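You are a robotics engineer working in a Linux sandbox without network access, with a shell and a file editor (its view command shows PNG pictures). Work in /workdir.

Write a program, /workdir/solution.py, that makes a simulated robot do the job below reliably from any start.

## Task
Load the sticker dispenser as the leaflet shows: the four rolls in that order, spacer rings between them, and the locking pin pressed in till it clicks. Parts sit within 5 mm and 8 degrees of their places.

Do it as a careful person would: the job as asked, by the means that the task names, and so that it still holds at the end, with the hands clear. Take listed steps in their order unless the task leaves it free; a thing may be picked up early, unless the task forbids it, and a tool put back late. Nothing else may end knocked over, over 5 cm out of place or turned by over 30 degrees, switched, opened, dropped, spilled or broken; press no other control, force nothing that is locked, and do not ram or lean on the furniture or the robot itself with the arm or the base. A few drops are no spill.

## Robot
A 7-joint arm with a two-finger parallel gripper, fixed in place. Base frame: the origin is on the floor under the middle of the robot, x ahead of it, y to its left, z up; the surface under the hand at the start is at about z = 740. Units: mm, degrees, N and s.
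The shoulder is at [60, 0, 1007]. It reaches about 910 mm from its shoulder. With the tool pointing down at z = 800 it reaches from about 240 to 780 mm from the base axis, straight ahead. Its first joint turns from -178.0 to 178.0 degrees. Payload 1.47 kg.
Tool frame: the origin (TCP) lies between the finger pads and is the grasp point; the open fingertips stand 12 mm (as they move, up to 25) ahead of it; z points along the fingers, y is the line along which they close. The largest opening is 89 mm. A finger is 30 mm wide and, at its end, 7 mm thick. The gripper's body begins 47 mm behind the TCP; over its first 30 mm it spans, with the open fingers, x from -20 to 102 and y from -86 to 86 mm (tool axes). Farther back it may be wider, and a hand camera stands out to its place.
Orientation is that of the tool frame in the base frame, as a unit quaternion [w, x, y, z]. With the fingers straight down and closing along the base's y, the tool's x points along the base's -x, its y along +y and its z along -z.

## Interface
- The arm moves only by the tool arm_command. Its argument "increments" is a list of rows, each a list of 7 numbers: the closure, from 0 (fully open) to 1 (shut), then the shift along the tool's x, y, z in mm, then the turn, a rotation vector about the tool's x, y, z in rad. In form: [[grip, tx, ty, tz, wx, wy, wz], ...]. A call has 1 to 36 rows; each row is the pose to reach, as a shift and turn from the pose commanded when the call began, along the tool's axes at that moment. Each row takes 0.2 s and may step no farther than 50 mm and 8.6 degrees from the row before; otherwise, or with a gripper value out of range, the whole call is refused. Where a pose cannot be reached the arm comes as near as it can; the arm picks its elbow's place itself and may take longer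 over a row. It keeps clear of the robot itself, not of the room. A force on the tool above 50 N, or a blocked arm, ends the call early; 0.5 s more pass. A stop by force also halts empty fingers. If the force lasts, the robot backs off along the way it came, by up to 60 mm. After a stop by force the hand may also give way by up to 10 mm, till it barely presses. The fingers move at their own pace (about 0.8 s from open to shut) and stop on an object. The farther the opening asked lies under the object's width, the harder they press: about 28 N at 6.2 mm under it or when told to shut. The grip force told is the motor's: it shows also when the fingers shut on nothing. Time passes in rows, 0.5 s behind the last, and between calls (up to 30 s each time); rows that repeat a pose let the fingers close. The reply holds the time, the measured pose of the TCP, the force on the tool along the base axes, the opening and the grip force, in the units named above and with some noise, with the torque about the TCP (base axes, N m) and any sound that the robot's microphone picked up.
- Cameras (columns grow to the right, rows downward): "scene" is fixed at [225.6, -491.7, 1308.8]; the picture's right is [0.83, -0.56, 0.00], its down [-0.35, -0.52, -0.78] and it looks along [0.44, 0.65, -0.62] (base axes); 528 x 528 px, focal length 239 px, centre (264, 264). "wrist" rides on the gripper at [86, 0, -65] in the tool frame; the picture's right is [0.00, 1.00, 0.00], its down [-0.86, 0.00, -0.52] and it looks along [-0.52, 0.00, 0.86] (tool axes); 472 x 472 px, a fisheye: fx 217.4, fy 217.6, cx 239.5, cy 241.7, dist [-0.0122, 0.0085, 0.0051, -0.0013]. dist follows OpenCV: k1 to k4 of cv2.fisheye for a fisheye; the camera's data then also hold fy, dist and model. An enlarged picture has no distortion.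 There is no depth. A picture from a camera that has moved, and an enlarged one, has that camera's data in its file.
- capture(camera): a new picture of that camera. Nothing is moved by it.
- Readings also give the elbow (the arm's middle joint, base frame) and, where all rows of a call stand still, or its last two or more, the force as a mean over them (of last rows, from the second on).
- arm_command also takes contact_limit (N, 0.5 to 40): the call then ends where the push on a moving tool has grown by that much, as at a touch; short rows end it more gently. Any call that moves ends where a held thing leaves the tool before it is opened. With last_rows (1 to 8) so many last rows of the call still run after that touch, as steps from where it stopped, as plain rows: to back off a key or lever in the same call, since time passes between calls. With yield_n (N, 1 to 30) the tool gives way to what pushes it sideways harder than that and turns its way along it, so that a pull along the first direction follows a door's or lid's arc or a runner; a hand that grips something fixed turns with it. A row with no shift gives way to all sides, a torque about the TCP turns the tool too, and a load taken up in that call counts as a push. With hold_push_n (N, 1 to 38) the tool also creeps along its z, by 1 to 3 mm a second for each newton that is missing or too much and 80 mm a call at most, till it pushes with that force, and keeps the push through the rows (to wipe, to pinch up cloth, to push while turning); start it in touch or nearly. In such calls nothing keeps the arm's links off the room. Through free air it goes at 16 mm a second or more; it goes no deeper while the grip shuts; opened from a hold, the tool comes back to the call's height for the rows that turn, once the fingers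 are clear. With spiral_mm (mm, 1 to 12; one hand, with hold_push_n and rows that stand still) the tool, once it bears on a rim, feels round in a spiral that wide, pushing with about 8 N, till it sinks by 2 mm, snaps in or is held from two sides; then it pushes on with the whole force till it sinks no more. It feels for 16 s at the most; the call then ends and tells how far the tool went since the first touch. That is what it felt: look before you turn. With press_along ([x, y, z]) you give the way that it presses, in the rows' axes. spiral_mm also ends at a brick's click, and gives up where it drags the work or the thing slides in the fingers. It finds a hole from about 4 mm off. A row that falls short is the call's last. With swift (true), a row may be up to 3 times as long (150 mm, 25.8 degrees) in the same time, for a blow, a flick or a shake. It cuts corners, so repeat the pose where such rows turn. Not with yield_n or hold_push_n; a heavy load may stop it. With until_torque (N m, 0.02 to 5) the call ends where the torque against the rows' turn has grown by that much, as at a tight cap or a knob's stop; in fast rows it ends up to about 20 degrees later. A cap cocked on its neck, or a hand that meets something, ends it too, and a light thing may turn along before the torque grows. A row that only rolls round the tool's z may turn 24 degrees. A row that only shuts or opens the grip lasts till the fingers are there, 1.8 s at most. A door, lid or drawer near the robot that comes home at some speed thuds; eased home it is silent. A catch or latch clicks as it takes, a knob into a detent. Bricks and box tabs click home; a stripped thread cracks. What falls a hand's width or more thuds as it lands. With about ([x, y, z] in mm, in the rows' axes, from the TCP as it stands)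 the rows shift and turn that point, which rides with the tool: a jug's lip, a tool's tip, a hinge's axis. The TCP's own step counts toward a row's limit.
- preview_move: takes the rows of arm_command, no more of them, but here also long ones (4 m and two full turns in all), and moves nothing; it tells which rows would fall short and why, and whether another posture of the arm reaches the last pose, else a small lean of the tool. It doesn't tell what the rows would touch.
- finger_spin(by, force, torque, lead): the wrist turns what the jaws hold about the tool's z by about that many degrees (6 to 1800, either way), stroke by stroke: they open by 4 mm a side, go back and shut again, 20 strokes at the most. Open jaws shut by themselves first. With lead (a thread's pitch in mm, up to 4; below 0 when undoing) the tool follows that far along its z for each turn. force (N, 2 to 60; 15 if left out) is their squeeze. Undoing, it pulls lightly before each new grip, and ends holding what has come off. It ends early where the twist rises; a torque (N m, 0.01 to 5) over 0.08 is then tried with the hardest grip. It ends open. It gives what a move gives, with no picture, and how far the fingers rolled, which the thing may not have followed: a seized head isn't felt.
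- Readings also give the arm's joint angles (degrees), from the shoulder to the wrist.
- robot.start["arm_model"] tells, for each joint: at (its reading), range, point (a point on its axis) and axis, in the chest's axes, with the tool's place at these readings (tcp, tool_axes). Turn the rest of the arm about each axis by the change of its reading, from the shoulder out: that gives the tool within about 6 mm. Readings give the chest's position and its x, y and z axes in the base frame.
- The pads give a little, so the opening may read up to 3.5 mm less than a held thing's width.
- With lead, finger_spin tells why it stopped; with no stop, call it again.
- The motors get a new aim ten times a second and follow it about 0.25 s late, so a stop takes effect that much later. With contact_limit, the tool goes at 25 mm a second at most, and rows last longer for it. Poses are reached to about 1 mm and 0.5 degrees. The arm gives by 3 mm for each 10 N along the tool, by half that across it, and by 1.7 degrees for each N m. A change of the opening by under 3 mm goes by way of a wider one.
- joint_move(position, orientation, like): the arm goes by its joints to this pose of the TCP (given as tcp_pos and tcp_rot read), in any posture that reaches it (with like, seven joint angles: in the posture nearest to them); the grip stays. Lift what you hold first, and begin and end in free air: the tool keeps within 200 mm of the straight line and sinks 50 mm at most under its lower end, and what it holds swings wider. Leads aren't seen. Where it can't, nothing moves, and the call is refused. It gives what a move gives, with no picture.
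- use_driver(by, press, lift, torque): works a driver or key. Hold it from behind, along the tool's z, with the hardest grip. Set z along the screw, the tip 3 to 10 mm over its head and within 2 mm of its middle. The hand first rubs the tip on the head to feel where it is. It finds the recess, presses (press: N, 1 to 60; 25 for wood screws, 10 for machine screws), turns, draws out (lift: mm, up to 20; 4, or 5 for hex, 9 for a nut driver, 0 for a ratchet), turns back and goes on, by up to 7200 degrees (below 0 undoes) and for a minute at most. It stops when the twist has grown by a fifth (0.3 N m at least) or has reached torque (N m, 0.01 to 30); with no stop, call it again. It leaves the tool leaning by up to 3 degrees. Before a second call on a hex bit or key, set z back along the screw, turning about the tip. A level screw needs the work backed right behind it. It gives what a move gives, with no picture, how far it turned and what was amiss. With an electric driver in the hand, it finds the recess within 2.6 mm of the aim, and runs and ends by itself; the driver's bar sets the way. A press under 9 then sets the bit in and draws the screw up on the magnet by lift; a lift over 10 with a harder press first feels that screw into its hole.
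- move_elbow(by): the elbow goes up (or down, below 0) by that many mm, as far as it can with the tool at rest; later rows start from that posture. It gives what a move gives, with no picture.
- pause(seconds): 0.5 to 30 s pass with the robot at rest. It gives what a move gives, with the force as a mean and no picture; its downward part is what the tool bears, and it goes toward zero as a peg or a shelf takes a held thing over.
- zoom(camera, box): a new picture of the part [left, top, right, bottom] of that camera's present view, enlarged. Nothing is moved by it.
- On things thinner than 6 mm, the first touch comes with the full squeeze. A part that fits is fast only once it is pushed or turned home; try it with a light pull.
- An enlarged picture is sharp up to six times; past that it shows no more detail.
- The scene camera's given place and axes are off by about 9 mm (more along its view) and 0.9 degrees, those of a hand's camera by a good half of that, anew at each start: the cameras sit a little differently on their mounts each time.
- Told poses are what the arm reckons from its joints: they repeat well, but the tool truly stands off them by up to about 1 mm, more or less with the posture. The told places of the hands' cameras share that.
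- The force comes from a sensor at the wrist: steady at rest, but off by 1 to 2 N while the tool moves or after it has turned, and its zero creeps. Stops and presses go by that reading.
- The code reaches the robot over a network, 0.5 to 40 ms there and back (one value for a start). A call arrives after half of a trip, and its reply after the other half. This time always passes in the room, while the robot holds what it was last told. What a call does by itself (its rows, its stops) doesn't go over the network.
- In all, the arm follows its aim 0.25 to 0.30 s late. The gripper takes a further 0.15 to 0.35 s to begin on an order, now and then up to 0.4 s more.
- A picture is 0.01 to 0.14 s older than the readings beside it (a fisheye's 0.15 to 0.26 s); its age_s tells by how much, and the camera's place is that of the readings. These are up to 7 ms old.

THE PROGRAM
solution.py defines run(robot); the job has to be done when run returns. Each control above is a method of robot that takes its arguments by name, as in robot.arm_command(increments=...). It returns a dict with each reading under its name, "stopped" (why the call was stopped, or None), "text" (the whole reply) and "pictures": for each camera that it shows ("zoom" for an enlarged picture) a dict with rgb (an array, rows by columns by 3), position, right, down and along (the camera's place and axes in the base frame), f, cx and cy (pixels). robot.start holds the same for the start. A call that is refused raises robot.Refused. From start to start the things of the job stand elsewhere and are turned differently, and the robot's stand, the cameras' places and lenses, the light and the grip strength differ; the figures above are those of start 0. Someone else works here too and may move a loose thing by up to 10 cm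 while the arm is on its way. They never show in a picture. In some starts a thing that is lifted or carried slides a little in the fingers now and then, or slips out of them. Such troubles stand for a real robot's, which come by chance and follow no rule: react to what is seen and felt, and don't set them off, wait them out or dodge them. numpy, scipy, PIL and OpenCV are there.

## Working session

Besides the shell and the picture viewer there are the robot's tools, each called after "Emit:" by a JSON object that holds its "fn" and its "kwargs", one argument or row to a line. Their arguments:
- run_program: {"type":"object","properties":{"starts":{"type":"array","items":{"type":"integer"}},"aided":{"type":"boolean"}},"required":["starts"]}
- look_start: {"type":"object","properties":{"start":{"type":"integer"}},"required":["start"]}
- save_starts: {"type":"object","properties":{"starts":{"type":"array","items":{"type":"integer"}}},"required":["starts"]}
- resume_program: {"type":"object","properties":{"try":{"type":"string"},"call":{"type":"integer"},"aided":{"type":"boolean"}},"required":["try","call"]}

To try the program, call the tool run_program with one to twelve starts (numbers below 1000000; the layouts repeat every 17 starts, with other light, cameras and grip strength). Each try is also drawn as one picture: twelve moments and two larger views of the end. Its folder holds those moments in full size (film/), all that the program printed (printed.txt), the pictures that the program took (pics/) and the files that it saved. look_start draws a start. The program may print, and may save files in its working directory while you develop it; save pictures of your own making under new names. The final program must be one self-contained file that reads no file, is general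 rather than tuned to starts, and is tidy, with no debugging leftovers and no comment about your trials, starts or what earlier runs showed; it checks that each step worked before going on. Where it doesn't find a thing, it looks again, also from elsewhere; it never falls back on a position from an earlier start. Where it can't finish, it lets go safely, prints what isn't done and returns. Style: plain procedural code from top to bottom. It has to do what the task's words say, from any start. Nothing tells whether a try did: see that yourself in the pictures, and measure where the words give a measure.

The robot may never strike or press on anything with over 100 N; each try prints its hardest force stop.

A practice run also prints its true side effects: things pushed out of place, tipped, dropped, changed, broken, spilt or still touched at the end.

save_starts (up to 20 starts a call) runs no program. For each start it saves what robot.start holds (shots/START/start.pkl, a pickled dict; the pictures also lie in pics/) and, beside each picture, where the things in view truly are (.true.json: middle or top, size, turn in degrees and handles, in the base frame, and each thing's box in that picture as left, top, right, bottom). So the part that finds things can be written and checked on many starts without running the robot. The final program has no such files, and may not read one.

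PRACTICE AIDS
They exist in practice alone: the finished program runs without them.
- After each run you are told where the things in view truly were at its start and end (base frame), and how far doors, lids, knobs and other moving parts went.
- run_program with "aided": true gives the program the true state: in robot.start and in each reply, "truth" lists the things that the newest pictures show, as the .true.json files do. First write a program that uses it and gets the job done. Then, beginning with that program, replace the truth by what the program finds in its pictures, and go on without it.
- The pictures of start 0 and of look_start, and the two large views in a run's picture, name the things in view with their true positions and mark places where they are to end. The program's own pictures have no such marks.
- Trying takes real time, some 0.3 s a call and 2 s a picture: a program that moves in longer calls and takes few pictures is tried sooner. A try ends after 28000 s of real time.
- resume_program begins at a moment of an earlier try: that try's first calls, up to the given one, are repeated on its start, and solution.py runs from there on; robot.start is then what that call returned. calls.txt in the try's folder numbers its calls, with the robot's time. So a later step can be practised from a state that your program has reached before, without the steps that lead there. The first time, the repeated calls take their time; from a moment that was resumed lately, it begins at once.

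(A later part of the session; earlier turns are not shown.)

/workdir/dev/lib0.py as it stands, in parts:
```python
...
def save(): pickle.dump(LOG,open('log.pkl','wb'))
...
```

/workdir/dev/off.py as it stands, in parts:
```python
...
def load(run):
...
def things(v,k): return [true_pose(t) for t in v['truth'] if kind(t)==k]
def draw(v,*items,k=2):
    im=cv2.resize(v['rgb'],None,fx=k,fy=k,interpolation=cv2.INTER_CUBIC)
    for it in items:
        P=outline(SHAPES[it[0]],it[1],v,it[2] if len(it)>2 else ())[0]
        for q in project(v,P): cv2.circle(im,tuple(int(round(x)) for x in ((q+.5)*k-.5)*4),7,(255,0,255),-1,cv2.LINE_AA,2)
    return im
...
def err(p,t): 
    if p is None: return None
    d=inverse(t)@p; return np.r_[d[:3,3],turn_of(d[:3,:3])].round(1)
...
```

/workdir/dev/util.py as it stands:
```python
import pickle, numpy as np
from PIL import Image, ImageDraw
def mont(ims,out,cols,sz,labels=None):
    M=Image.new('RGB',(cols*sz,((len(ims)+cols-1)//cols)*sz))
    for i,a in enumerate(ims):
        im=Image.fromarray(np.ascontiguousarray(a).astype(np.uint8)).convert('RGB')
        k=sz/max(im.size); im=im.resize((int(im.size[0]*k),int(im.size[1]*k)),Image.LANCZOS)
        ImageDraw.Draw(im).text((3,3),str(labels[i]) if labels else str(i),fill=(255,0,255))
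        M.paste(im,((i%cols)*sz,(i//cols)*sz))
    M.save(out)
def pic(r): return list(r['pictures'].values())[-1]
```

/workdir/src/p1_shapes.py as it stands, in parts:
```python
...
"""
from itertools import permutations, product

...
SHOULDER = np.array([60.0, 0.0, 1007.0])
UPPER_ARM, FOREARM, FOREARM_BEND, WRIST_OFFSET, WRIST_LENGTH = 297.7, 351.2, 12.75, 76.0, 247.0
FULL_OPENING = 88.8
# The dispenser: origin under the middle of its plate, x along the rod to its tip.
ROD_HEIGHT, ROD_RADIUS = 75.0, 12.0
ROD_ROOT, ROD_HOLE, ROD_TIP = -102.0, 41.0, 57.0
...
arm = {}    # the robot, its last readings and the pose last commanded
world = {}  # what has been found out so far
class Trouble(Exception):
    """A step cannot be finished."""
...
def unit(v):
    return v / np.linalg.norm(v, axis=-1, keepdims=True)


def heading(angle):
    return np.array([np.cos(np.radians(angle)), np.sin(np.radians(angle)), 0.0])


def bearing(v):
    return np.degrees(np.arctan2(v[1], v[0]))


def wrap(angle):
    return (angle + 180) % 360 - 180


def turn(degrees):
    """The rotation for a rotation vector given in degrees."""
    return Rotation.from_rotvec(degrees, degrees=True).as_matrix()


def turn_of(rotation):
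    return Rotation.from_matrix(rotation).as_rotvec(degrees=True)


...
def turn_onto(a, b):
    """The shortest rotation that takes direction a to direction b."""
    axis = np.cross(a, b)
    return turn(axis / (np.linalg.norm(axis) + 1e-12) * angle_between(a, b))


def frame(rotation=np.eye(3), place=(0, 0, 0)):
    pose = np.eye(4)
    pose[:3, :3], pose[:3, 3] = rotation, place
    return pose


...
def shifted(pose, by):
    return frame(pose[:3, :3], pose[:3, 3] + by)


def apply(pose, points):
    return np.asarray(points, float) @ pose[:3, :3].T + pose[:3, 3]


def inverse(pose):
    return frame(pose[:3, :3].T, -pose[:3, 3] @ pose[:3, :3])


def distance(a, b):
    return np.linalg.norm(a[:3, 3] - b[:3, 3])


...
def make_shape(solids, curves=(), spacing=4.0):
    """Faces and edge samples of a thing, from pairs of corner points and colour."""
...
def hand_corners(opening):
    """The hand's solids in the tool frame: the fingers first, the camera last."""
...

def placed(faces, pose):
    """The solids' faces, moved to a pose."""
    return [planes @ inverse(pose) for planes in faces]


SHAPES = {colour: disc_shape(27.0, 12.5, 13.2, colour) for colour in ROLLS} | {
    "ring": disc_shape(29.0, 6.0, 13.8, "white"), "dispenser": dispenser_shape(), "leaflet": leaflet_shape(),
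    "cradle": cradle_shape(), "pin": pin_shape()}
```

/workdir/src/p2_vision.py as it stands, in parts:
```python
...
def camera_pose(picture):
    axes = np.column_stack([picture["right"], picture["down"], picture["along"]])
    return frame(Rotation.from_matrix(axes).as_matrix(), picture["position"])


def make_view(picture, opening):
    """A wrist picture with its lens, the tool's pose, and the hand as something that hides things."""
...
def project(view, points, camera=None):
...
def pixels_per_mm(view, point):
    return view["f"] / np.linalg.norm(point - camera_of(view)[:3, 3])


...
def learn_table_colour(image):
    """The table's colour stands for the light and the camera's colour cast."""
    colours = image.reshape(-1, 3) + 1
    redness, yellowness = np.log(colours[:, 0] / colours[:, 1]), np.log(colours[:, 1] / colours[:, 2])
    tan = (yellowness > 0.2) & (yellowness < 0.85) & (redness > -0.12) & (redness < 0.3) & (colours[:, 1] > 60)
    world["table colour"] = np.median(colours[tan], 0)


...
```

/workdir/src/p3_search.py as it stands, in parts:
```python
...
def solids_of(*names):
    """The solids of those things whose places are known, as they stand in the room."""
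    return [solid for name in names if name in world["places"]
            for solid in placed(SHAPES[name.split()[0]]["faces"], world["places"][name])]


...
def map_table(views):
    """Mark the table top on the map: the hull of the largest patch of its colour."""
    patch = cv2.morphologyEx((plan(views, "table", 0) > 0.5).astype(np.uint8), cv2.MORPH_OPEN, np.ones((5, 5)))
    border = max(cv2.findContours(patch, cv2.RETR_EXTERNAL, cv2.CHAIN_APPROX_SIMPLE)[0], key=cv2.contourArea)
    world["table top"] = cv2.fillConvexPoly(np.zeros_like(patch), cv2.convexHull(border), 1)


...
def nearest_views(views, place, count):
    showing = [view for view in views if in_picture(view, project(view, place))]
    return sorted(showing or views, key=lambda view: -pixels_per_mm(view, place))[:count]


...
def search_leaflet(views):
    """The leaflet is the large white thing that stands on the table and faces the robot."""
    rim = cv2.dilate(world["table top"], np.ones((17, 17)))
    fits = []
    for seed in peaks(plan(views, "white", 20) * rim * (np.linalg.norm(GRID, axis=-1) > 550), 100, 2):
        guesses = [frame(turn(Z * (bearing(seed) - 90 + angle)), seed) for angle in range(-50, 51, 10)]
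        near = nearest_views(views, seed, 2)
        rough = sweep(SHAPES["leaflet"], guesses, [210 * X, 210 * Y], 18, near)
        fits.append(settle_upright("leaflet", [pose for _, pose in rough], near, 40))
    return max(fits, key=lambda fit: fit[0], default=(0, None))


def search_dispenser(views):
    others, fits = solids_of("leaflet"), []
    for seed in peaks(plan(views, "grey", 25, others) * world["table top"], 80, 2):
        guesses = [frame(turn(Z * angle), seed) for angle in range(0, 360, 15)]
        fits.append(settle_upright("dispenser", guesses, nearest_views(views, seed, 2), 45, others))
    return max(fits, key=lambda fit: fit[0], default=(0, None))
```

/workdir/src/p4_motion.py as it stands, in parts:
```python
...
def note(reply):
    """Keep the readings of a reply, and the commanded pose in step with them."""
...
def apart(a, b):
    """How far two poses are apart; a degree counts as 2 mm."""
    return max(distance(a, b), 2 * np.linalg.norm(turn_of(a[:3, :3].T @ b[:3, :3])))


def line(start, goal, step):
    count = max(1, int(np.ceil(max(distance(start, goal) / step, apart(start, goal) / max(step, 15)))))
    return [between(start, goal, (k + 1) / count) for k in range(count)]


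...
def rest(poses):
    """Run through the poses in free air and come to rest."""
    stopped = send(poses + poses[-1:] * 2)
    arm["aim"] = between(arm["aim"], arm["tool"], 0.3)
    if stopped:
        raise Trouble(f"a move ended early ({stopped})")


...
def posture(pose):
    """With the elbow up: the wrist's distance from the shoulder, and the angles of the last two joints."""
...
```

```bash
cd /workdir; cat >> src/p4_motion.py <<'E'


def reachable(pose):
    stretch, bend, roll = posture(pose)
    return 260 < stretch < UPPER_ARM + FOREARM - 14 and 10 < bend < 165 and abs(roll) < 163


def clearance(pose, opening, places=None, held=None):
    """About how near the hand, with what it holds, comes to the table and the known things."""
    movers = [(hand_shape(round(opening)), pose)] + ([(shape_of(held[0]), pose @ held[1])] if held else [])
    gaps = [apply(at, shape["edges"][:, 0])[:, 2].min() - world["table"] for shape, at in movers]
    for name, place in (world["places"] if places is None else places).items():
        if distance(pose, place) < 150 + 2 * np.abs(shape_of(name)["edges"][:, 0]).max():
            gaps += [gap(shape, at, shape_of(name), place) for shape, at in movers]
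    return min(gaps)


def polar(pose):
    """A pose as azimuth, radius and height about the first joint, the tool's spin, and its lean."""
    out = pose[:3, 3] - SHOULDER
    local = turn(-Z * bearing(out)) @ pose[:3, :3]
    lean, roll = turn_onto(-Z, local[:, 2]), posture(pose)[2]
    spin = wrap(bearing(lean.T @ local[:, 0]) + roll) - roll
    return np.array([bearing(out), np.hypot(out[0], out[1]), pose[2, 3], spin, *turn_of(lean)])


def from_polar(azimuth, radius, height, spin, *lean):
    """Without spin and lean the fingers point down, with the camera on the side away from the robot."""
    rotation = turn(Z * azimuth) @ turn(lean) @ turn(Z * spin) @ turn(X * 180)
    return frame(rotation, SHOULDER * [1, 1, 0] + radius * heading(azimuth) + height * Z)


def travel(goal):
    """Swing to a pose above the work, drawing in and rising on the way where something stands too near."""
    first, last, ways = polar(arm["aim"]), polar(goal), []
    for inward, upward in (0, 0), (25, 15), (60, 30), (120, 50), (200, 80):
        dense = [from_polar(*(first + (last - first) * s + np.sin(np.pi * s) ** 0.6
                              * np.array([0, -inward, upward, 0, 0, 0, 0]))) for s in np.linspace(0, 1, 300)]
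        way = [arm["aim"]]
        for pose, following in zip(dense, dense[1:]):
            if distance(way[-1], following) > 30 or apart(frame(way[-1][:3, :3]), frame(following[:3, :3])) > 16:
                way += line(way[-1], pose, 30) if distance(way[-1], pose) > 30 else [pose]
        way.append(goal)
        gaps = [clearance(pose, arm["opening"], held=arm.get("held")) for pose in way]
        short = max(0, max(posture(pose)[0] for pose in way) - (UPPER_ARM + FOREARM - 8))
        ways.append((min(gaps) - min(25, gaps[0], gaps[-1]) - short, way[1:]))
        if ways[-1][0] > -2:
            break
    rest(max(ways, key=lambda entry: entry[0])[1])


def look_from(eye, spin=0, pitch=25):
    """Bring the camera to the eye's place, or as near to it as reach and room allow."""
    for inward in range(0, 400, 20):
        azimuth, radius, height = polar(frame(place=eye))[:3]
        pose = from_polar(azimuth, radius - inward, height, spin, 0, 0, 0) @ frame(turn(Y * pitch))
        pose = shifted(pose, -pose[:3, :3] @ world["mount"][:3, 3])
        pose[2, 3] = max(pose[2, 3], world["table"] + CARRY_HEIGHT)
        if reachable(pose) and clearance(pose, arm["opening"], held=arm.get("held")) > 15:
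            return travel(pose)


def snapshot():
    return make_view(arm["robot"].capture(camera="wrist")["pictures"]["wrist"], arm["opening"])


def close_up(point, radius):
    """An enlarged picture of what lies within the radius round the point."""
    lens = world["lens"] | {"tool": arm["tool"]}
    limits = np.array(lens["image"].shape[1::-1])
    half = np.clip(lens["f"] * np.arctan(radius * pixels_per_mm(lens, point) / lens["f"]), 40, limits.min() / 2 - 1)
    middle = np.clip(project(lens, point), half, limits - half)
    corners = [int(value) for value in (*(middle - half), *(middle + half))]
    return make_view(arm["robot"].zoom(camera="wrist", box=corners)["pictures"]["zoom"], arm["opening"])
E
python3 - <<'E'
s=open('/workdir/src/p1_shapes.py').read()
s=s.replace("FULL_OPENING = 88.8\n","FULL_OPENING = 88.8\nCARRY_HEIGHT = 160.0\n")
s=s.replace("from itertools","from functools import cache\nfrom itertools")
s=s.replace('''def placed(faces''','''@cache
def hand_shape(opening):
    return make_shape([(corners, "") for corners in hand_corners(opening)], spacing=5)


def shape_of(name):
    return SHAPES[name.split()[0]]


def gap(shape, pose, other, other_pose):
    """About how far two things are apart; below 0 they overlap."""
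    relative = inverse(other_pose) @ pose
    pairs = (apply(relative, shape["edges"][:, 0]), other), (apply(inverse(relative), other["edges"][:, 0]), shape)
    return min((points @ planes[:, :3].T + planes[:, 3]).max(1).min()
               for points, thing in pairs for planes in thing["faces"])


def placed(faces''')
open('/workdir/src/p1_shapes.py','w').write(s)
s=open('/workdir/src/p3_search.py').read()
s=s.replace('SHAPES[name.split()[0]]','shape_of(name)')
open('/workdir/src/p3_search.py','w').write(s)
E
cat > src/p5_job.py <<'E'
# ---------------------------------------------------------------- the job

def begin(robot):
    arm.clear()
    world.clear()
    arm.update(robot=robot, grip=0.0)
    note(robot.start)
    picture = robot.start["pictures"]["wrist"]
    mount = inverse(arm["tool"]) @ camera_pose(picture)
    world.update({"told mount": mount, "mount": mount, "table": 740.0, "places": {}})
    world["lens"] = make_view(picture, arm["opening"])


def survey_pose(azimuth):
    return from_polar(azimuth, 490, world["table"] + 320, 0, 0, -28, 0)


def unfold(azimuth):
    """Go to the first look with the elbow up and the wrist untwisted."""
    pose = survey_pose(azimuth)
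    x, y, z, w = Rotation.from_matrix(pose[:3, :3]).as_quat().tolist()
    note(arm["robot"].joint_move(position=pose[:3, 3].tolist(), orientation=[w, x, y, z],
                                 like=[azimuth, -15, 0, 110, 0, 35, 0]))
    arm["aim"] = pose if apart(pose, arm["tool"]) < 2 else arm["tool"]
E
cat > dev/logtail.py <<'E'


# ---- dev logging
import pickle as _pk, sys as _sys, time as _time, traceback as _tb
_LOG=[]; _TXT=[]; _N=[0]; _TAG=['']; _TRUTH=[None]
def dbg(*a):
    _TXT.append('[%d] '%_N[0]+' '.join(np.array2string(x,precision=2,suppress_small=True) if isinstance(x,np.ndarray) else ('%.2f'%x if isinstance(x,float) else str(x)) for x in a))
class _Proxy:
    def __init__(s,r): s.r=r; s.start=r.start; s.Refused=r.Refused; _TRUTH[0]=r.start.get('truth')
    def __getattr__(s,n):
        def f(**kw):
            fr=_sys._getframe(1); names=[]
            while fr and len(names)<7 and fr.f_code.co_name!='run': names.append(fr.f_code.co_name); fr=fr.f_back
            rep=getattr(s.r,n)(**kw); _N[0]+=1
            if rep.get('truth'): _TRUTH[0]=rep['truth']
            e={k:v for k,v in rep.items() if k not in('pictures','text')}
            e.update(n=_N[0],call=n,stack=names,tag=_TAG[0],pics={k:{a:b for a,b in p.items() if a!='rgb'} for k,p in rep.get('pictures',{}).items()},opening=arm.get('opening'),mount=world.get('mount'),places=dict(world.get('places',{})),table=world.get('table'),held=arm.get('held'),kw=kw)
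            _LOG.append(e)
            if 'tcp_pos' in rep: dbg(n,'<'.join(names[1:5]),len(kw.get('increments',[])),rep['tcp_pos'],'F',rep['wrist_force'],'w',rep['grip_width'],'J',[round(j) for j in rep['joint angles']],rep.get('heard') or '',(rep['stopped'] or '')[:90])
            else: dbg(n,'<'.join(names[1:5]))
            return rep
        return f
_run=run
def run(robot):
    t0=_time.process_time()
    try: _run(_Proxy(robot))
    except Exception: _TXT.append(_tb.format_exc()); print(_tb.format_exc()[-600:])
    finally:
        _TXT.append('cpu %.1f'%(_time.process_time()-t0))
        _pk.dump({'log':_LOG,'told':world.get('told mount'),'table colour':world.get('table colour'),'start':{k:v for k,v in robot.start.items() if k!='pictures'}},open('log2.pkl','wb')); open('mylog.txt','w').write('\n'.join(_TXT)+'\n')
E
cat > dev/build.sh <<'E'
#!/bin/bash
# build.sh [log [extra.py]] : log keeps the '#D ' lines and appends the logger
cd /workdir
if [ "$1" = log ]; then (cat src/p*.py | sed -E 's/^(\s*)#D /\1/'; [ -n "$2" ] && cat $2; cat dev/logtail.py) > solution.py
else cat src/p*.py | grep -v '^\s*#D ' > solution.py; fi
python3 -c "import ast;ast.parse(open('solution.py').read())" && wc -l solution.py
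E
chmod +x dev/build.sh
cat > dev/collect.py <<'E'


def run(robot):
    begin(robot); T=robot.start['truth']; world['table colour']=np.array([160.,150,110])
    def find(n): return [t for t in T if n in t['name']]
    unfold(-20); _TAG[0]='survey'; arm['robot'].pause(seconds=0.5); snapshot()
    for a in (-60,20): travel(survey_pose(a)); snapshot()
    T=_TRUTH[0]+T
    for e in _LOG: T=T+(e.get('truth') or [])
    d=find('dispenser')[0]; c=np.array(d['centre'])*[1,1,0]+Z*780
    _TAG[0]='cal'; az=bearing(c-SHOULDER)
    for spin,pitch in (0,30),(100,0),(0,0),(-100,0),(-70,30):
        look_from(c+250*(Z*np.cos(np.radians(31-pitch))+heading(az+spin)*np.sin(np.radians(31-pitch))),spin,pitch); close_up(c,150)
    _TAG[0]='leaf'; look_from(c+Z*280-heading(az)*40,0,35); snapshot()
    seen=[]
    for t in find('ring')+find('sticker roll'):
        c=np.array(t['centre'])
        if any(np.linalg.norm(c-s)<10 for s in seen): continue
        seen.append(c)
        if len(seen) in (2,): continue
        _TAG[0]=t['name']
        if 'ring' in t['name']: o=[np.array(u['centre']) for u in find('ring')]
        else: o=[np.array(u['centre']) for u in find('sticker roll')]
        o=max(o,key=lambda u:np.linalg.norm(u-c)); ax=unit(o-c+1e-3)
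        for s in (-1,1): look_from(c+Z*215+s*100*ax); close_up(c,55)
    _TAG[0]='pin'; c=np.array(find('pin')[0]['centre']); az=bearing(c-SHOULDER)
    for a in (0,120,-120): look_from(c+Z*215+110*heading(az+a)); close_up(c,70)
E
for f in src/p*.py; do python3 - $f <<'E'
import sys
s=open(sys.argv[1]).read().rstrip('\n')+'\n'+('' if 'p5' in sys.argv[1] else '\n\n'); open(sys.argv[1],'w').write(s)
E
done; dev/build.sh log dev/collect.py
cat > /tmp/a.py <<'E'
exec(open('/workdir/dev/off.py').read())
p=from_polar(0,500,900,0,0,0,0)@frame(turn(Y*25)); print(p, posture(p), polar(p))
p=from_polar(30,500,900,170,20,-10,0); print(posture(p), polar(p))
E
python3 /tmp/a.py
```

```text
761 solution.py
[[  0.91   0.     0.42 560.  ]
 [  0.    -1.    -0.     0.  ]
 [  0.42   0.    -0.91 900.  ]
 [  0.     0.     0.     1.  ]] (np.float64(337.5436918934041), np.float64(15.617327227379374), np.float64(2.2094908149873024e-14)) [  0. 500. 900.   0.  -0. -25.   0.]
(np.float64(412.2560514730353), np.float64(45.76900328674264), np.float64(162.1042686927684)) [  30.  500.  900. -190.   20.  -10.    0.]
```

```bash
cd /workdir; python3 - <<'E'
s=open('/workdir/src/p4_motion.py').read()
s=s.replace('''spin=0, pitch=25):''','''spin=0, pitch=0):''')
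s=s.replace('''    for inward in range(0, 400, 20):
        azimuth, radius, height = polar(frame(place=eye))[:3]
        pose = from_polar(azimuth, radius - inward, height, spin, 0, 0, 0) @ frame(turn(Y * pitch))
''','''    azimuth, radius = bearing(eye - SHOULDER), np.linalg.norm((eye - SHOULDER)[:2])
    for inward, tilt in product(range(0, 400, 20), sorted((0, 12, 24, 36), key=lambda tilt: abs(tilt - pitch))):
        pose = from_polar(azimuth, max(radius, 380) - inward, eye[2], spin, 0, 0, 0) @ frame(turn(Y * tilt))
''')
s=s.replace('''            return travel(pose)
''','''            return travel(pose)
    raise Trouble("there is no place to look from")
''')
s=s.replace("260 < stretch","240 < stretch")
open('/workdir/src/p4_motion.py','w').write(s)
E
dev/build.sh log dev/collect.py
```

```text
762 solution.py
```

Emit:
{"fn": "run_program", "kwargs": {
  "starts": [1,9],
  "aided": true
}}

```text
start 1: the program ran to its end; ended at 72 s after 49 calls; force stops 0; side effects: none; picture: runs/011_start1/film.png
truly, at the start (base frame, mm): sticker dispenser middle [502.0, -436.0, 794.0], turned -146.0 degrees; blue sticker roll middle [153.0, -535.0, 775.0], turned 144.0 degrees; spacer ring middle [522.0, -185.0, 777.0], turned -59.0 degrees; red sticker roll middle [224.0, -438.0, 775.0], turned 144.0 degrees; spacer ring middle [475.0, -213.0, 777.0], turned -59.0 degrees; yellow sticker roll middle [118.0, -583.0, 775.0], turned 144.0 degrees; spacer ring middle [427.0, -241.0, 777.0], turned -59.0 degrees; green sticker roll middle [189.0, -486.0, 775.0], turned 144.0 degrees; locking pin middle [80.0, -602.0, 758.0], turned -77.0 degrees; spacer cradle middle [475.0, -213.0, 747.0], turned -149.0 degrees
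truly, at the end (base frame, mm): sticker dispenser middle [502.0, -436.0, 794.0], turned -146.0 degrees; blue sticker roll middle [153.0, -535.0, 775.0], turned 144.0 degrees; spacer ring middle [522.0, -185.0, 777.0], turned -59.0 degrees; red sticker roll middle [224.0, -438.0, 775.0], turned 144.0 degrees; spacer ring middle [475.0, -213.0, 777.0], turned -59.0 degrees; yellow sticker roll middle [118.0, -583.0, 775.0], turned 144.0 degrees; spacer ring middle [427.0, -241.0, 777.0], turned -59.0 degrees; green sticker roll middle [189.0, -486.0, 775.0], turned 144.0 degrees; locking pin middle [80.0, -602.0, 758.0], turned -77.0 degrees; roll cradle middle [159.0, -526.0, 759.0], turned -126.0 degrees

start 9: the program ran to its end; ended at 73 s after 49 calls; force stops 0; side effects: none; picture: runs/011_start9/film.png
truly, at the start (base frame, mm): sticker dispenser middle [464.0, -415.0, 794.0], turned -20.0 degrees; blue sticker roll middle [174.0, -681.0, 775.0], turned 128.0 degrees; spacer ring middle [680.0, -266.0, 777.0], turned -46.0 degrees; red sticker roll middle [268.0, -607.0, 775.0], turned 128.0 degrees; spacer ring middle [640.0, -304.0, 777.0], turned -46.0 degrees; yellow sticker roll middle [127.0, -719.0, 775.0], turned 128.0 degrees; spacer ring middle [600.0, -342.0, 777.0], turned -46.0 degrees; green sticker roll middle [221.0, -644.0, 775.0], turned 128.0 degrees; locking pin middle [71.0, -778.0, 771.0], turned -109.0 degrees
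truly, at the end (base frame, mm): sticker dispenser middle [464.0, -415.0, 794.0], turned -20.0 degrees; blue sticker roll middle [174.0, -681.0, 775.0], turned 128.0 degrees; spacer ring middle [680.0, -266.0, 777.0], turned -46.0 degrees; red sticker roll middle [268.0, -607.0, 775.0], turned 128.0 degrees; spacer ring middle [640.0, -304.0, 777.0], turned -46.0 degrees; yellow sticker roll middle [127.0, -719.0, 775.0], turned 128.0 degrees; spacer ring middle [600.0, -342.0, 777.0], turned -46.0 degrees; green sticker roll middle [221.0, -644.0, 775.0], turned 128.0 degrees; locking pin middle [71.0, -778.0, 771.0], turned -109.0 degrees; roll cradle middle [182.0, -675.0, 759.0], turned -142.0 degrees
```

Emit:
{"fn": "run_program", "kwargs": {
  "starts": [20,24,27,28,29,31,32,22,33,25],
  "aided": true
}}

```text
start 20: the program ran to its end; ended at 73 s after 49 calls; force stops 0; side effects: none; picture: runs/012_start20/film.png
truly, at the start (base frame, mm): sticker dispenser middle [566.0, -8.0, 794.0], turned -23.0 degrees; blue sticker roll middle [574.0, -296.0, 775.0], turned 177.0 degrees; spacer ring middle [687.0, 343.0, 777.0], turned -40.0 degrees; red sticker roll middle [581.0, -177.0, 775.0], turned 177.0 degrees; spacer ring middle [652.0, 300.0, 777.0], turned -40.0 degrees; yellow sticker roll middle [571.0, -356.0, 775.0], turned 177.0 degrees; spacer ring middle [617.0, 258.0, 777.0], turned -40.0 degrees; green sticker roll middle [578.0, -237.0, 775.0], turned 177.0 degrees; locking pin middle [552.0, -437.0, 771.0], turned -35.0 degrees; roll cradle middle [574.0, -286.0, 759.0], turned -93.0 degrees
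truly, at the end (base frame, mm): sticker dispenser middle [566.0, -8.0, 794.0], turned -23.0 degrees; blue sticker roll middle [574.0, -296.0, 775.0], turned 177.0 degrees; spacer ring middle [687.0, 343.0, 777.0], turned -40.0 degrees; red sticker roll middle [581.0, -177.0, 775.0], turned 177.0 degrees; spacer ring middle [652.0, 300.0, 777.0], turned -40.0 degrees; yellow sticker roll middle [571.0, -356.0, 775.0], turned 177.0 degrees; spacer ring middle [617.0, 258.0, 777.0], turned -40.0 degrees; green sticker roll middle [578.0, -237.0, 775.0], turned 177.0 degrees; locking pin middle [552.0, -437.0, 771.0], turned -35.0 degrees; roll cradle middle [574.0, -286.0, 759.0], turned -93.0 degrees

start 24: the program ran to its end; ended at 72 s after 49 calls; force stops 0; side effects: none; picture: runs/012_start24/film.png
truly, at the start (base frame, mm): sticker dispenser middle [647.0, 129.0, 794.0], turned -111.0 degrees; blue sticker roll middle [538.0, -185.0, 775.0], turned -162.0 degrees; spacer ring middle [631.0, 455.0, 777.0], turned -28.0 degrees; red sticker roll middle [500.0, -71.0, 775.0], turned -162.0 degrees; spacer ring middle [605.0, 407.0, 777.0], turned -28.0 degrees; yellow sticker roll middle [557.0, -242.0, 775.0], turned -162.0 degrees; spacer ring middle [579.0, 358.0, 777.0], turned -28.0 degrees; green sticker roll middle [519.0, -128.0, 775.0], turned -162.0 degrees; locking pin middle [599.0, -282.0, 760.0], turned -133.0 degrees; roll cradle middle [535.0, -176.0, 759.0], turned -72.0 degrees
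truly, at the end (base frame, mm): sticker dispenser middle [647.0, 129.0, 794.0], turned -111.0 degrees; blue sticker roll middle [538.0, -185.0, 775.0], turned -162.0 degrees; spacer ring middle [631.0, 455.0, 777.0], turned -28.0 degrees; red sticker roll middle [500.0, -71.0, 775.0], turned -162.0 degrees; spacer ring middle [605.0, 407.0, 777.0], turned -28.0 degrees; yellow sticker roll middle [557.0, -242.0, 775.0], turned -162.0 degrees; spacer ring middle [579.0, 358.0, 777.0], turned -28.0 degrees; green sticker roll middle [519.0, -128.0, 775.0], turned -162.0 degrees; locking pin middle [599.0, -282.0, 760.0], turned -133.0 degrees; roll cradle middle [535.0, -176.0, 759.0], turned -72.0 degrees

start 27: the program ran to its end; ended at 73 s after 49 calls; force stops 0; side effects: none; picture: runs/012_start27/film.png
truly, at the start (base frame, mm): sticker dispenser middle [407.0, -355.0, 794.0], turned -108.0 degrees; blue sticker roll middle [219.0, -606.0, 775.0], turned 123.0 degrees; spacer ring middle [682.0, -218.0, 777.0], turned -13.0 degrees; red sticker roll middle [319.0, -541.0, 775.0], turned 123.0 degrees; spacer ring middle [670.0, -271.0, 777.0], turned -13.0 degrees; yellow sticker roll middle [168.0, -639.0, 775.0], turned 123.0 degrees; spacer ring middle [657.0, -325.0, 777.0], turned -13.0 degrees; green sticker roll middle [269.0, -573.0, 775.0], turned 123.0 degrees; locking pin middle [149.0, -672.0, 758.0], turned -167.0 degrees; spacer cradle middle [670.0, -271.0, 747.0], turned -103.0 degrees
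truly, at the end (base frame, mm): sticker dispenser middle [407.0, -355.0, 794.0], turned -108.0 degrees; blue sticker roll middle [219.0, -606.0, 775.0], turned 123.0 degrees; spacer ring middle [682.0, -218.0, 777.0], turned -13.0 degrees; red sticker roll middle [319.0, -541.0, 775.0], turned 123.0 degrees; spacer ring middle [670.0, -271.0, 777.0], turned -13.0 degrees; yellow sticker roll middle [168.0, -639.0, 775.0], turned 123.0 degrees; spacer ring middle [657.0, -325.0, 777.0], turned -13.0 degrees; green sticker roll middle [269.0, -573.0, 775.0], turned 123.0 degrees; locking pin middle [149.0, -672.0, 758.0], turned -167.0 degrees; roll cradle middle [227.0, -600.0, 759.0], turned -147.0 degrees

start 28: the program ran to its end; ended at 72 s after 49 calls; force stops 0; side effects: none; picture: runs/012_start28/film.png
truly, at the start (base frame, mm): sticker dispenser middle [532.0, 9.0, 794.0], turned 34.0 degrees; blue sticker roll middle [510.0, -318.0, 775.0], turned -159.0 degrees; spacer ring middle [409.0, 283.0, 777.0], turned 36.0 degrees; red sticker roll middle [466.0, -207.0, 775.0], turned -159.0 degrees; spacer ring middle [442.0, 239.0, 777.0], turned 36.0 degrees; yellow sticker roll middle [532.0, -374.0, 775.0], turned -159.0 degrees; spacer ring middle [474.0, 195.0, 777.0], turned 36.0 degrees; green sticker roll middle [488.0, -263.0, 775.0], turned -159.0 degrees; locking pin middle [579.0, -428.0, 754.0], turned 35.0 degrees; spacer cradle middle [442.0, 239.0, 747.0], turned -54.0 degrees
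truly, at the end (base frame, mm): sticker dispenser middle [532.0, 9.0, 794.0], turned 34.0 degrees; blue sticker roll middle [510.0, -318.0, 775.0], turned -159.0 degrees; spacer ring middle [409.0, 283.0, 777.0], turned 36.0 degrees; red sticker roll middle [466.0, -207.0, 775.0], turned -159.0 degrees; spacer ring middle [442.0, 239.0, 777.0], turned 36.0 degrees; yellow sticker roll middle [532.0, -374.0, 775.0], turned -159.0 degrees; spacer ring middle [474.0, 195.0, 777.0], turned 36.0 degrees; green sticker roll middle [488.0, -263.0, 775.0], turned -159.0 degrees; locking pin middle [579.0, -428.0, 754.0], turned 35.0 degrees; roll cradle middle [506.0, -309.0, 759.0], turned -69.0 degrees

start 29: the program ran to its end; ended at 75 s after 49 calls; force stops 0; side effects: none; picture: runs/012_start29/film.png
truly, at the start (base frame, mm): sticker dispenser middle [580.0, -381.0, 794.0], turned -8.0 degrees; blue sticker roll middle [340.0, -625.0, 775.0], turned 116.0 degrees; spacer ring middle [705.0, -71.0, 777.0], turned -9.0 degrees; red sticker roll middle [448.0, -573.0, 775.0], turned 116.0 degrees; spacer ring middle [697.0, -126.0, 777.0], turned -9.0 degrees; yellow sticker roll middle [286.0, -651.0, 775.0], turned 116.0 degrees; spacer ring middle [688.0, -180.0, 777.0], turned -9.0 degrees; green sticker roll middle [394.0, -599.0, 775.0], turned 116.0 degrees; locking pin middle [224.0, -705.0, 771.0], turned 14.0 degrees; roll cradle middle [349.0, -620.0, 759.0], turned -154.0 degrees
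truly, at the end (base frame, mm): sticker dispenser middle [580.0, -381.0, 794.0], turned -8.0 degrees; blue sticker roll middle [340.0, -625.0, 775.0], turned 116.0 degrees; spacer ring middle [705.0, -71.0, 777.0], turned -9.0 degrees; red sticker roll middle [448.0, -573.0, 775.0], turned 116.0 degrees; spacer ring middle [697.0, -126.0, 777.0], turned -9.0 degrees; yellow sticker roll middle [286.0, -651.0, 775.0], turned 116.0 degrees; spacer ring middle [688.0, -180.0, 777.0], turned -9.0 degrees; green sticker roll middle [394.0, -599.0, 775.0], turned 116.0 degrees; locking pin middle [224.0, -705.0, 771.0], turned 14.0 degrees; roll cradle middle [349.0, -620.0, 759.0], turned -154.0 degrees

start 31: the program ran to its end; ended at 75 s after 49 calls; force stops 0; side effects: none; picture: runs/012_start31/film.png
truly, at the start (base frame, mm): sticker dispenser middle [441.0, -497.0, 794.0], turned -79.0 degrees; blue sticker roll middle [152.0, -672.0, 775.0], turned 144.0 degrees; spacer ring middle [688.0, -321.0, 777.0], turned -62.0 degrees; red sticker roll middle [223.0, -576.0, 775.0], turned 144.0 degrees; spacer ring middle [640.0, -347.0, 777.0], turned -62.0 degrees; yellow sticker roll middle [117.0, -721.0, 775.0], turned 144.0 degrees; spacer ring middle [591.0, -373.0, 777.0], turned -62.0 degrees; green sticker roll middle [188.0, -624.0, 775.0], turned 144.0 degrees; locking pin middle [105.0, -768.0, 782.0], turned -108.0 degrees; roll cradle middle [158.0, -664.0, 759.0], turned -126.0 degrees
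truly, at the end (base frame, mm): sticker dispenser middle [441.0, -497.0, 794.0], turned -79.0 degrees; blue sticker roll middle [152.0, -672.0, 775.0], turned 144.0 degrees; spacer ring middle [688.0, -321.0, 777.0], turned -62.0 degrees; red sticker roll middle [223.0, -576.0, 775.0], turned 144.0 degrees; spacer ring middle [640.0, -347.0, 777.0], turned -62.0 degrees; yellow sticker roll middle [117.0, -721.0, 775.0], turned 144.0 degrees; spacer ring middle [591.0, -373.0, 777.0], turned -62.0 degrees; green sticker roll middle [188.0, -624.0, 775.0], turned 144.0 degrees; locking pin middle [105.0, -768.0, 782.0], turned -108.0 degrees; roll cradle middle [158.0, -664.0, 759.0], turned -126.0 degrees

start 32: the program ran to its end; ended at 72 s after 49 calls; force stops 0; side effects: none; picture: runs/012_start32/film.png
truly, at the start (base frame, mm): sticker dispenser middle [628.0, 51.0, 794.0], turned 18.0 degrees; blue sticker roll middle [609.0, -220.0, 775.0], turned -174.0 degrees; spacer ring middle [611.0, 414.0, 777.0], turned -34.0 degrees; red sticker roll middle [597.0, -101.0, 775.0], turned -174.0 degrees; spacer ring middle [581.0, 368.0, 777.0], turned -34.0 degrees; yellow sticker roll middle [615.0, -280.0, 775.0], turned -174.0 degrees; spacer ring middle [550.0, 322.0, 777.0], turned -34.0 degrees; green sticker roll middle [603.0, -161.0, 775.0], turned -174.0 degrees; locking pin middle [603.0, -362.0, 752.0], turned -145.0 degrees; spacer cradle middle [581.0, 368.0, 747.0], turned -124.0 degrees
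truly, at the end (base frame, mm): sticker dispenser middle [628.0, 51.0, 794.0], turned 18.0 degrees; blue sticker roll middle [609.0, -220.0, 775.0], turned -174.0 degrees; spacer ring middle [611.0, 414.0, 777.0], turned -34.0 degrees; red sticker roll middle [597.0, -101.0, 775.0], turned -174.0 degrees; spacer ring middle [581.0, 368.0, 777.0], turned -34.0 degrees; yellow sticker roll middle [615.0, -280.0, 775.0], turned -174.0 degrees; spacer ring middle [550.0, 322.0, 777.0], turned -34.0 degrees; green sticker roll middle [603.0, -161.0, 775.0], turned -174.0 degrees; locking pin middle [603.0, -362.0, 752.0], turned -145.0 degrees; roll cradle middle [607.0, -210.0, 759.0], turned -84.0 degrees

start 22: the program ran to its end; ended at 75 s after 49 calls; force stops 0; side effects: none; picture: runs/012_start22/film.png
truly, at the start (base frame, mm): sticker dispenser middle [632.0, -341.0, 794.0], turned -140.0 degrees; blue sticker roll middle [337.0, -567.0, 775.0], turned 154.0 degrees; spacer ring middle [693.0, -102.0, 777.0], turned -46.0 degrees; red sticker roll middle [389.0, -459.0, 775.0], turned 154.0 degrees; spacer ring middle [654.0, -140.0, 777.0], turned -46.0 degrees; yellow sticker roll middle [311.0, -621.0, 775.0], turned 154.0 degrees; spacer ring middle [615.0, -179.0, 777.0], turned -46.0 degrees; green sticker roll middle [363.0, -513.0, 775.0], turned 154.0 degrees; locking pin middle [286.0, -673.0, 782.0], turned -116.0 degrees
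truly, at the end (base frame, mm): sticker dispenser middle [632.0, -341.0, 794.0], turned -140.0 degrees; blue sticker roll middle [337.0, -567.0, 775.0], turned 154.0 degrees; spacer ring middle [693.0, -102.0, 777.0], turned -46.0 degrees; red sticker roll middle [389.0, -459.0, 775.0], turned 154.0 degrees; spacer ring middle [654.0, -140.0, 777.0], turned -46.0 degrees; yellow sticker roll middle [311.0, -621.0, 775.0], turned 154.0 degrees; spacer ring middle [615.0, -179.0, 777.0], turned -46.0 degrees; green sticker roll middle [363.0, -513.0, 775.0], turned 154.0 degrees; locking pin middle [286.0, -673.0, 782.0], turned -116.0 degrees; roll cradle middle [341.0, -558.0, 759.0], turned -116.0 degrees

start 33: the program ran to its end; ended at 74 s after 49 calls; force stops 0; side effects: none; picture: runs/012_start33/film.png
truly, at the start (base frame, mm): sticker dispenser middle [568.0, -407.0, 794.0], turned -174.0 degrees; blue sticker roll middle [253.0, -546.0, 775.0], turned 146.0 degrees; spacer ring middle [721.0, -134.0, 777.0], turned -62.0 degrees; red sticker roll middle [320.0, -446.0, 775.0], turned 146.0 degrees; spacer ring middle [672.0, -160.0, 777.0], turned -62.0 degrees; yellow sticker roll middle [219.0, -595.0, 775.0], turned 146.0 degrees; spacer ring middle [624.0, -186.0, 777.0], turned -62.0 degrees; green sticker roll middle [286.0, -496.0, 775.0], turned 146.0 degrees; locking pin middle [187.0, -642.0, 782.0], turned -124.0 degrees; spacer cradle middle [672.0, -160.0, 747.0], turned -152.0 degrees
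truly, at the end (base frame, mm): sticker dispenser middle [568.0, -407.0, 794.0], turned -174.0 degrees; blue sticker roll middle [253.0, -546.0, 775.0], turned 146.0 degrees; spacer ring middle [721.0, -134.0, 777.0], turned -62.0 degrees; red sticker roll middle [320.0, -446.0, 775.0], turned 146.0 degrees; spacer ring middle [672.0, -160.0, 777.0], turned -62.0 degrees; yellow sticker roll middle [219.0, -595.0, 775.0], turned 146.0 degrees; spacer ring middle [624.0, -186.0, 777.0], turned -62.0 degrees; green sticker roll middle [286.0, -496.0, 775.0], turned 146.0 degrees; locking pin middle [187.0, -642.0, 782.0], turned -124.0 degrees; roll cradle middle [258.0, -537.0, 759.0], turned -124.0 degrees

start 25: the program ran to its end; ended at 70 s after 49 calls; force stops 0; side effects: none; picture: runs/012_start25/film.png
truly, at the start (base frame, mm): sticker dispenser middle [678.0, 203.0, 794.0], turned 27.0 degrees; blue sticker roll middle [747.0, -103.0, 775.0], turned 169.0 degrees; spacer ring middle [624.0, 480.0, 777.0], turned -26.0 degrees; red sticker roll middle [770.0, 14.0, 775.0], turned 169.0 degrees; spacer ring middle [600.0, 430.0, 777.0], turned -26.0 degrees; yellow sticker roll middle [736.0, -162.0, 775.0], turned 169.0 degrees; spacer ring middle [576.0, 381.0, 777.0], turned -26.0 degrees; green sticker roll middle [759.0, -44.0, 775.0], turned 169.0 degrees; locking pin middle [724.0, -218.0, 782.0], turned -101.0 degrees; spacer cradle middle [600.0, 430.0, 747.0], turned -116.0 degrees
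truly, at the end (base frame, mm): sticker dispenser middle [678.0, 203.0, 794.0], turned 27.0 degrees; blue sticker roll middle [747.0, -103.0, 775.0], turned 169.0 degrees; spacer ring middle [624.0, 480.0, 777.0], turned -26.0 degrees; red sticker roll middle [770.0, 14.0, 775.0], turned 169.0 degrees; spacer ring middle [600.0, 430.0, 777.0], turned -26.0 degrees; yellow sticker roll middle [736.0, -162.0, 775.0], turned 169.0 degrees; spacer ring middle [576.0, 381.0, 777.0], turned -26.0 degrees; green sticker roll middle [759.0, -44.0, 775.0], turned 169.0 degrees; locking pin middle [724.0, -218.0, 782.0], turned -101.0 degrees; roll cradle middle [749.0, -93.0, 759.0], turned -101.0 degrees
```

```bash
cd /workdir; cat >> dev/off.py <<'E'
from PIL import Image
def load2(run,mount=None):
    """views by tag (and by caller) of a run made with dev/build.sh log"""
    D=pickle.load(open(f'/workdir/runs/{run}/log2.pkl','rb')); world.clear()
    world.update({'told mount':D['told'],'mount':D['told'] if mount is None else mount,'table':740.,'places':{}})
    V={}; world['log']=D['log']; T=list(D['start'].get('truth') or [])
    for e in D['log']:
        for k,p in e['pics'].items():
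            if e['call'] not in('capture','zoom'): continue
            p=dict(p); p['rgb']=np.array(Image.open(f"/workdir/runs/{run}/pics/{e['n']:03d}_{k}.png").convert('RGB'))
            v=make_view(p,e['opening']); v.update(rgb=p['rgb'],truth=e.get('truth'),e=e,n=e['n']); V.setdefault(e['tag'] or e['stack'][1],[]).append(v); V.setdefault('all',[]).append(v)
    learn_table_colour(V['all'][0]['image'])
    return V
def tr2(V,k):
    out=[]
    for v in V['all']:
        for p in things(v,k):
            if all(distance(p,q)>5 for q in out): out.append(p)
    return out
E
cut -c1-170 runs/011_start9/mylog.txt | grep arm_com | head -30
```

```text
[4] arm_command rest<travel 14 [304.8, -424.2, 1060.1] F [-0.3, -0.1, 0.2] w 88.80 J [-42, -18, -17, 130, -9, 40, 6]  
[6] arm_command rest<travel 25 [520.6, 168.0, 1059.1] F [-0.2, -0.2, 0.0] w 88.80 J [4, -18, 15, 130, 7, 40, -5]  
[8] arm_command rest<travel<look_from 23 [431.2, -380.4, 934.1] F [-0.2, 0.0, -0.1] w 88.80 J [-30, 0, -16, 132, 1, 24, 0]  
[10] arm_command rest<travel<look_from 17 [505.0, -389.6, 928.0] F [-0.4, -0.1, 0.2] w 88.80 J [-38, 25, -4, 90, 2, 65, -109]  
[12] arm_command rest<travel<look_from 17 [494.5, -445.5, 928.5] F [-0.3, -0.1, 0.1] w 88.80 J [-30, 33, -22, 80, 13, 69, -7]  
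[14] arm_command rest<travel<look_from 17 [437.8, -456.4, 929.0] F [0.0, -0.1, 0.2] w 88.80 J [-18, 32, -43, 88, 23, 69, 94]  
[16] arm_command rest<travel<look_from 9 [485.9, -372.6, 935.7] F [-0.2, -0.1, 0.0] w 88.80 J [4, 23, -43, 103, -10, 56, 86]  
[18] arm_command rest<travel<look_from 12 [400.1, -348.5, 966.0] F [-0.4, -0.4, 0.2] w 88.80 J [0, -15, -45, 137, -20, 31, 15]  
[20] arm_command rest<travel<look_from 14 [670.0, -172.6, 926.7] F [-0.4, -0.2, 0.3] w 88.80 J [6, 38, -32, 75, 20, 72, -11]  
[22] arm_command rest<travel<look_from 9 [534.1, -289.2, 927.2] F [-0.6, -0.3, 0.3] w 88.80 J [3, 23, -40, 100, 16, 63, -11]  
[24] arm_command rest<travel<look_from 6 [463.3, -353.5, 927.3] F [-0.7, -0.3, 0.5] w 88.80 J [0, 20, -46, 104, 16, 62, -11]  
[26] arm_command rest<travel<look_from 8 [594.7, -237.0, 927.0] F [-0.3, -0.4, 0.2] w 88.80 J [5, 28, -36, 91, 18, 66, -11]  
[28] arm_command rest<travel<look_from 26 [91.5, -657.0, 924.1] F [-0.3, -0.3, 0.3] w 88.80 J [-62, 50, -46, 64, 34, 80, -16]  
[30] arm_command rest<travel<look_from 9 [228.3, -537.6, 924.6] F [-0.2, -0.4, 0.5] w 88.80 J [-30, 29, -53, 97, 26, 66, -16]  
[32] arm_command rest<travel<look_from 6 [307.1, -468.6, 924.2] F [-0.5, -0.3, 0.4] w 88.80 J [-14, 22, -54, 107, 20, 62, -14]  
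[34] arm_command rest<travel<look_from 8 [173.5, -585.0, 924.8] F [-0.6, -0.1, 0.2] w 88.80 J [-41, 37, -52, 87, 30, 71, -17]  
[36] arm_command rest<travel<look_from 8 [49.9, -710.3, 908.2] F [-0.2, 0.0, 0.5] w 88.80 J [-63, 52, -48, 67, 41, 64, -19]  
[38] arm_command rest<travel<look_from 9 [187.6, -573.0, 925.5] F [-0.3, -0.3, 0.5] w 88.80 J [-37, 35, -53, 90, 29, 70, -18]  
[40] arm_command rest<travel<look_from 6 [267.2, -501.6, 924.9] F [-0.4, 0.0, 0.5] w 88.80 J [-21, 25, -54, 103, 22, 63, -15]  
[42] arm_command rest<travel<look_from 9 [133.7, -620.9, 924.8] F [-0.2, 0.0, 0.3] w 88.80 J [-50, 43, -51, 77, 33, 75, -18]  
[44] arm_command rest<travel<look_from 10 [72.7, -836.2, 899.2] F [-0.5, -0.1, 0.2] w 88.80 J [-72, 68, -40, 46, 48, 41, -18]  
[46] arm_command rest<travel<look_from 10 [154.2, -636.4, 921.2] F [-0.7, -0.3, 0.2] w 88.80 J [-52, 47, -50, 71, 35, 77, -17]  
[48] arm_command rest<travel<look_from 8 [-14.4, -639.1, 920.8] F [-0.3, 0.1, 0.2] w 88.80 J [-66, 48, -51, 70, 36, 78, -18]  
```

```bash
cd /workdir; cat >> dev/off.py <<'E'
RUNS2=['011_start1','011_start9']+['012_start%d'%s for s in (20,24,27,28,29,31,32,22,33,25)]
E
sed -i 's/    rim = cv2.dilate(world\["table top"\], np.ones((17, 17)))\n//' src/p3_search.py
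python3 - <<'E'
s=open('/workdir/src/p3_search.py').read()
s=s.replace('''    rim = cv2.dilate(world["table top"], np.ones((17, 17)))
''','').replace('''* rim * (np.linalg.norm(GRID, axis=-1) > 550), 100, 2)''','''* world["table top"], 100, 2)''')
open('/workdir/src/p3_search.py','w').write(s)
E
cat > /tmp/a.py <<'E'
exec(open('/workdir/dev/off.py').read())
ims=[]
for run in RUNS2:
    V=load2(run); S=V['survey']; t0=time.time(); map_table(S); t1=time.time()
    sc,p=search_leaflet(S); t2=time.time(); world['places']['leaflet']=p
    sd,d=search_dispenser(S); t3=time.time()
    print(run,'leaf %.2f'%sc,p[:3,3],round(bearing(p[:3,0])),'disp %.2f'%sd,err(d,tr2(V,'dispenser')[0]),'%.1f %.1f %.1f'%(t1-t0,t2-t1,t3-t2))
    ims.append(draw(nearest_views(S,d[:3,3],1)[0],('leaflet',p),('dispenser',d))[:700])
mont(ims,'/tmp/m.png',4,400)
from PIL import Image
a=np.array(Image.open('/tmp/m.png')); Image.fromarray(np.vstack([a[:296],a[400:696],a[800:1096]])).save('/tmp/m.png')
E
python3 /tmp/a.py
```

```text
Traceback (most recent call last):
  File "/tmp/a.py", line 4, in <module>
    V=load2(run); S=V['survey']; t0=time.time(); map_table(S); t1=time.time()
  File "<string>", line 56, in load2
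FileNotFoundError: [Errno 2] No such file or directory: '/workdir/runs/011_start1/pics/005_wrist.png'
```

```bash
cd /workdir; ls runs/011_start1/pics | head -20 | tr '\n' ' '; head -8 runs/011_start1/calls.txt;  head -8 runs/011_start1/mylog.txt | cut -c1-60; ls runs/011_start1/pics | wc -l
```

```text
000_scene.json 000_scene.png 000_wrist.json 000_wrist.png 003_wrist.json 003_wrist.png 006_wrist.json 006_wrist.png 009_wrist.json 009_wrist.png 012_zoom.json 012_zoom.png 014_zoom.json 014_zoom.png 017_zoom.json 017_zoom.png 019_zoom.json 019_zoom.png 022_zoom.json 022_zoom.png 1 3.5 s joint_move
2 4.5 s pause
3 4.5 s capture
4 7.9 s arm_command
5 7.9 s capture
6 13.5 s arm_command
7 13.5 s capture
8 18.9 s arm_command
[1] joint_move  0 [520.2, -167.2, 1060.0] F [-0.3, -0.6, 0.5
[2] pause  0 [520.2, -167.2, 1060.2] F [-0.1, -0.5, 0.4] w 8
[3] capture 
[4] arm_command rest<travel 14 [304.8, -424.2, 1059.9] F [0.
[5] capture 
[6] arm_command rest<travel 25 [520.7, 167.5, 1059.8] F [0.2
[7] capture 
[8] arm_command rest<travel<look_from 24 [468.2, -401.6, 935
52
```

```bash
cd /workdir; python3 - <<'E'
s=open('dev/off.py').read()
s=s.replace("    V={}; world['log']","    files=sorted((f for f in glob.glob(f'/workdir/runs/{run}/pics/*.png') if '/000_' not in f),key=lambda f:int(os.path.basename(f).split('_')[0]))\n    V={}; world['log']")
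s=s.replace('''f"/workdir/runs/{run}/pics/{e['n']:03d}_{k}.png"''','files.pop(0)')
open('dev/off.py','w').write(s)
E
python3 /tmp/a.py
```

```text
011_start1 leaf 0.54 [ 653.51 -518.64  745.2 ] -151 disp 0.49 [0.9 1.6 8.1 0.  0.  1.1] 0.4 1.3 1.3
011_start9 leaf 0.65 [ 575.5  -611.02  742.04] -122 disp 0.54 [-1.8  6.2  5.1  0.   0.  -0.3] 0.4 1.3 1.3
012_start20 leaf 0.56 [772.87  92.52 742.29] -93 disp 0.76 [ 680.  -117.6   -0.5    0.     0.   111.8] 0.4 1.3 1.1
012_start24 leaf 0.76 [831.66 219.76 737.55] -97 disp 0.66 [-5.1  2.7 -4.2  0.   0.   0.1] 0.4 1.1 1.3
012_start27 leaf 0.83 [ 472.73 -588.1   740.6 ] -142 disp 0.77 [ 1.9 -0.2 -6.8  0.   0.  -0. ] 0.4 1.3 1.3
012_start28 leaf 0.60 [741.02 -84.56 740.33] -82 disp 0.55 [-0.1 -3.9  7.3  0.   0.   0.2] 0.4 1.2 1.2
012_start29 leaf 0.90 [ 655.79 -560.18  738.56] -127 disp 0.67 [ 4.6  2.3 -5.9  0.   0.   0. ] 0.3 1.1 1.1
012_start31 leaf 0.80 [ 527.99 -674.3   742.2 ] -126 disp 0.70 [ 3.2  3.1  3.9  0.   0.  -0.2] 0.3 1.2 1.4
012_start32 leaf 0.43 [859.05 308.46 740.52] -102 disp 0.45 [229.4 -69.7  -4.3   0.    0.   61.1] 0.5 1.2 1.1
012_start22 leaf 0.61 [ 675.26 -523.25  739.69] -133 disp 0.56 [ 6.  -2.1  3.8  0.   0.   1.3] 0.4 1.2 1.3
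012_start33 leaf 0.55 [ 733.8  -488.04  741.75] -131 disp 0.63 [ 5.3 -3.5  8.4  0.   0.  -0.9] 0.4 1.3 1.3
012_start25 leaf 0.59 [872.85 140.77 738.69] -100 disp 0.63 [-10.4  -4.7   5.1   0.    0.   -0. ] 0.4 1.2 1.3
```

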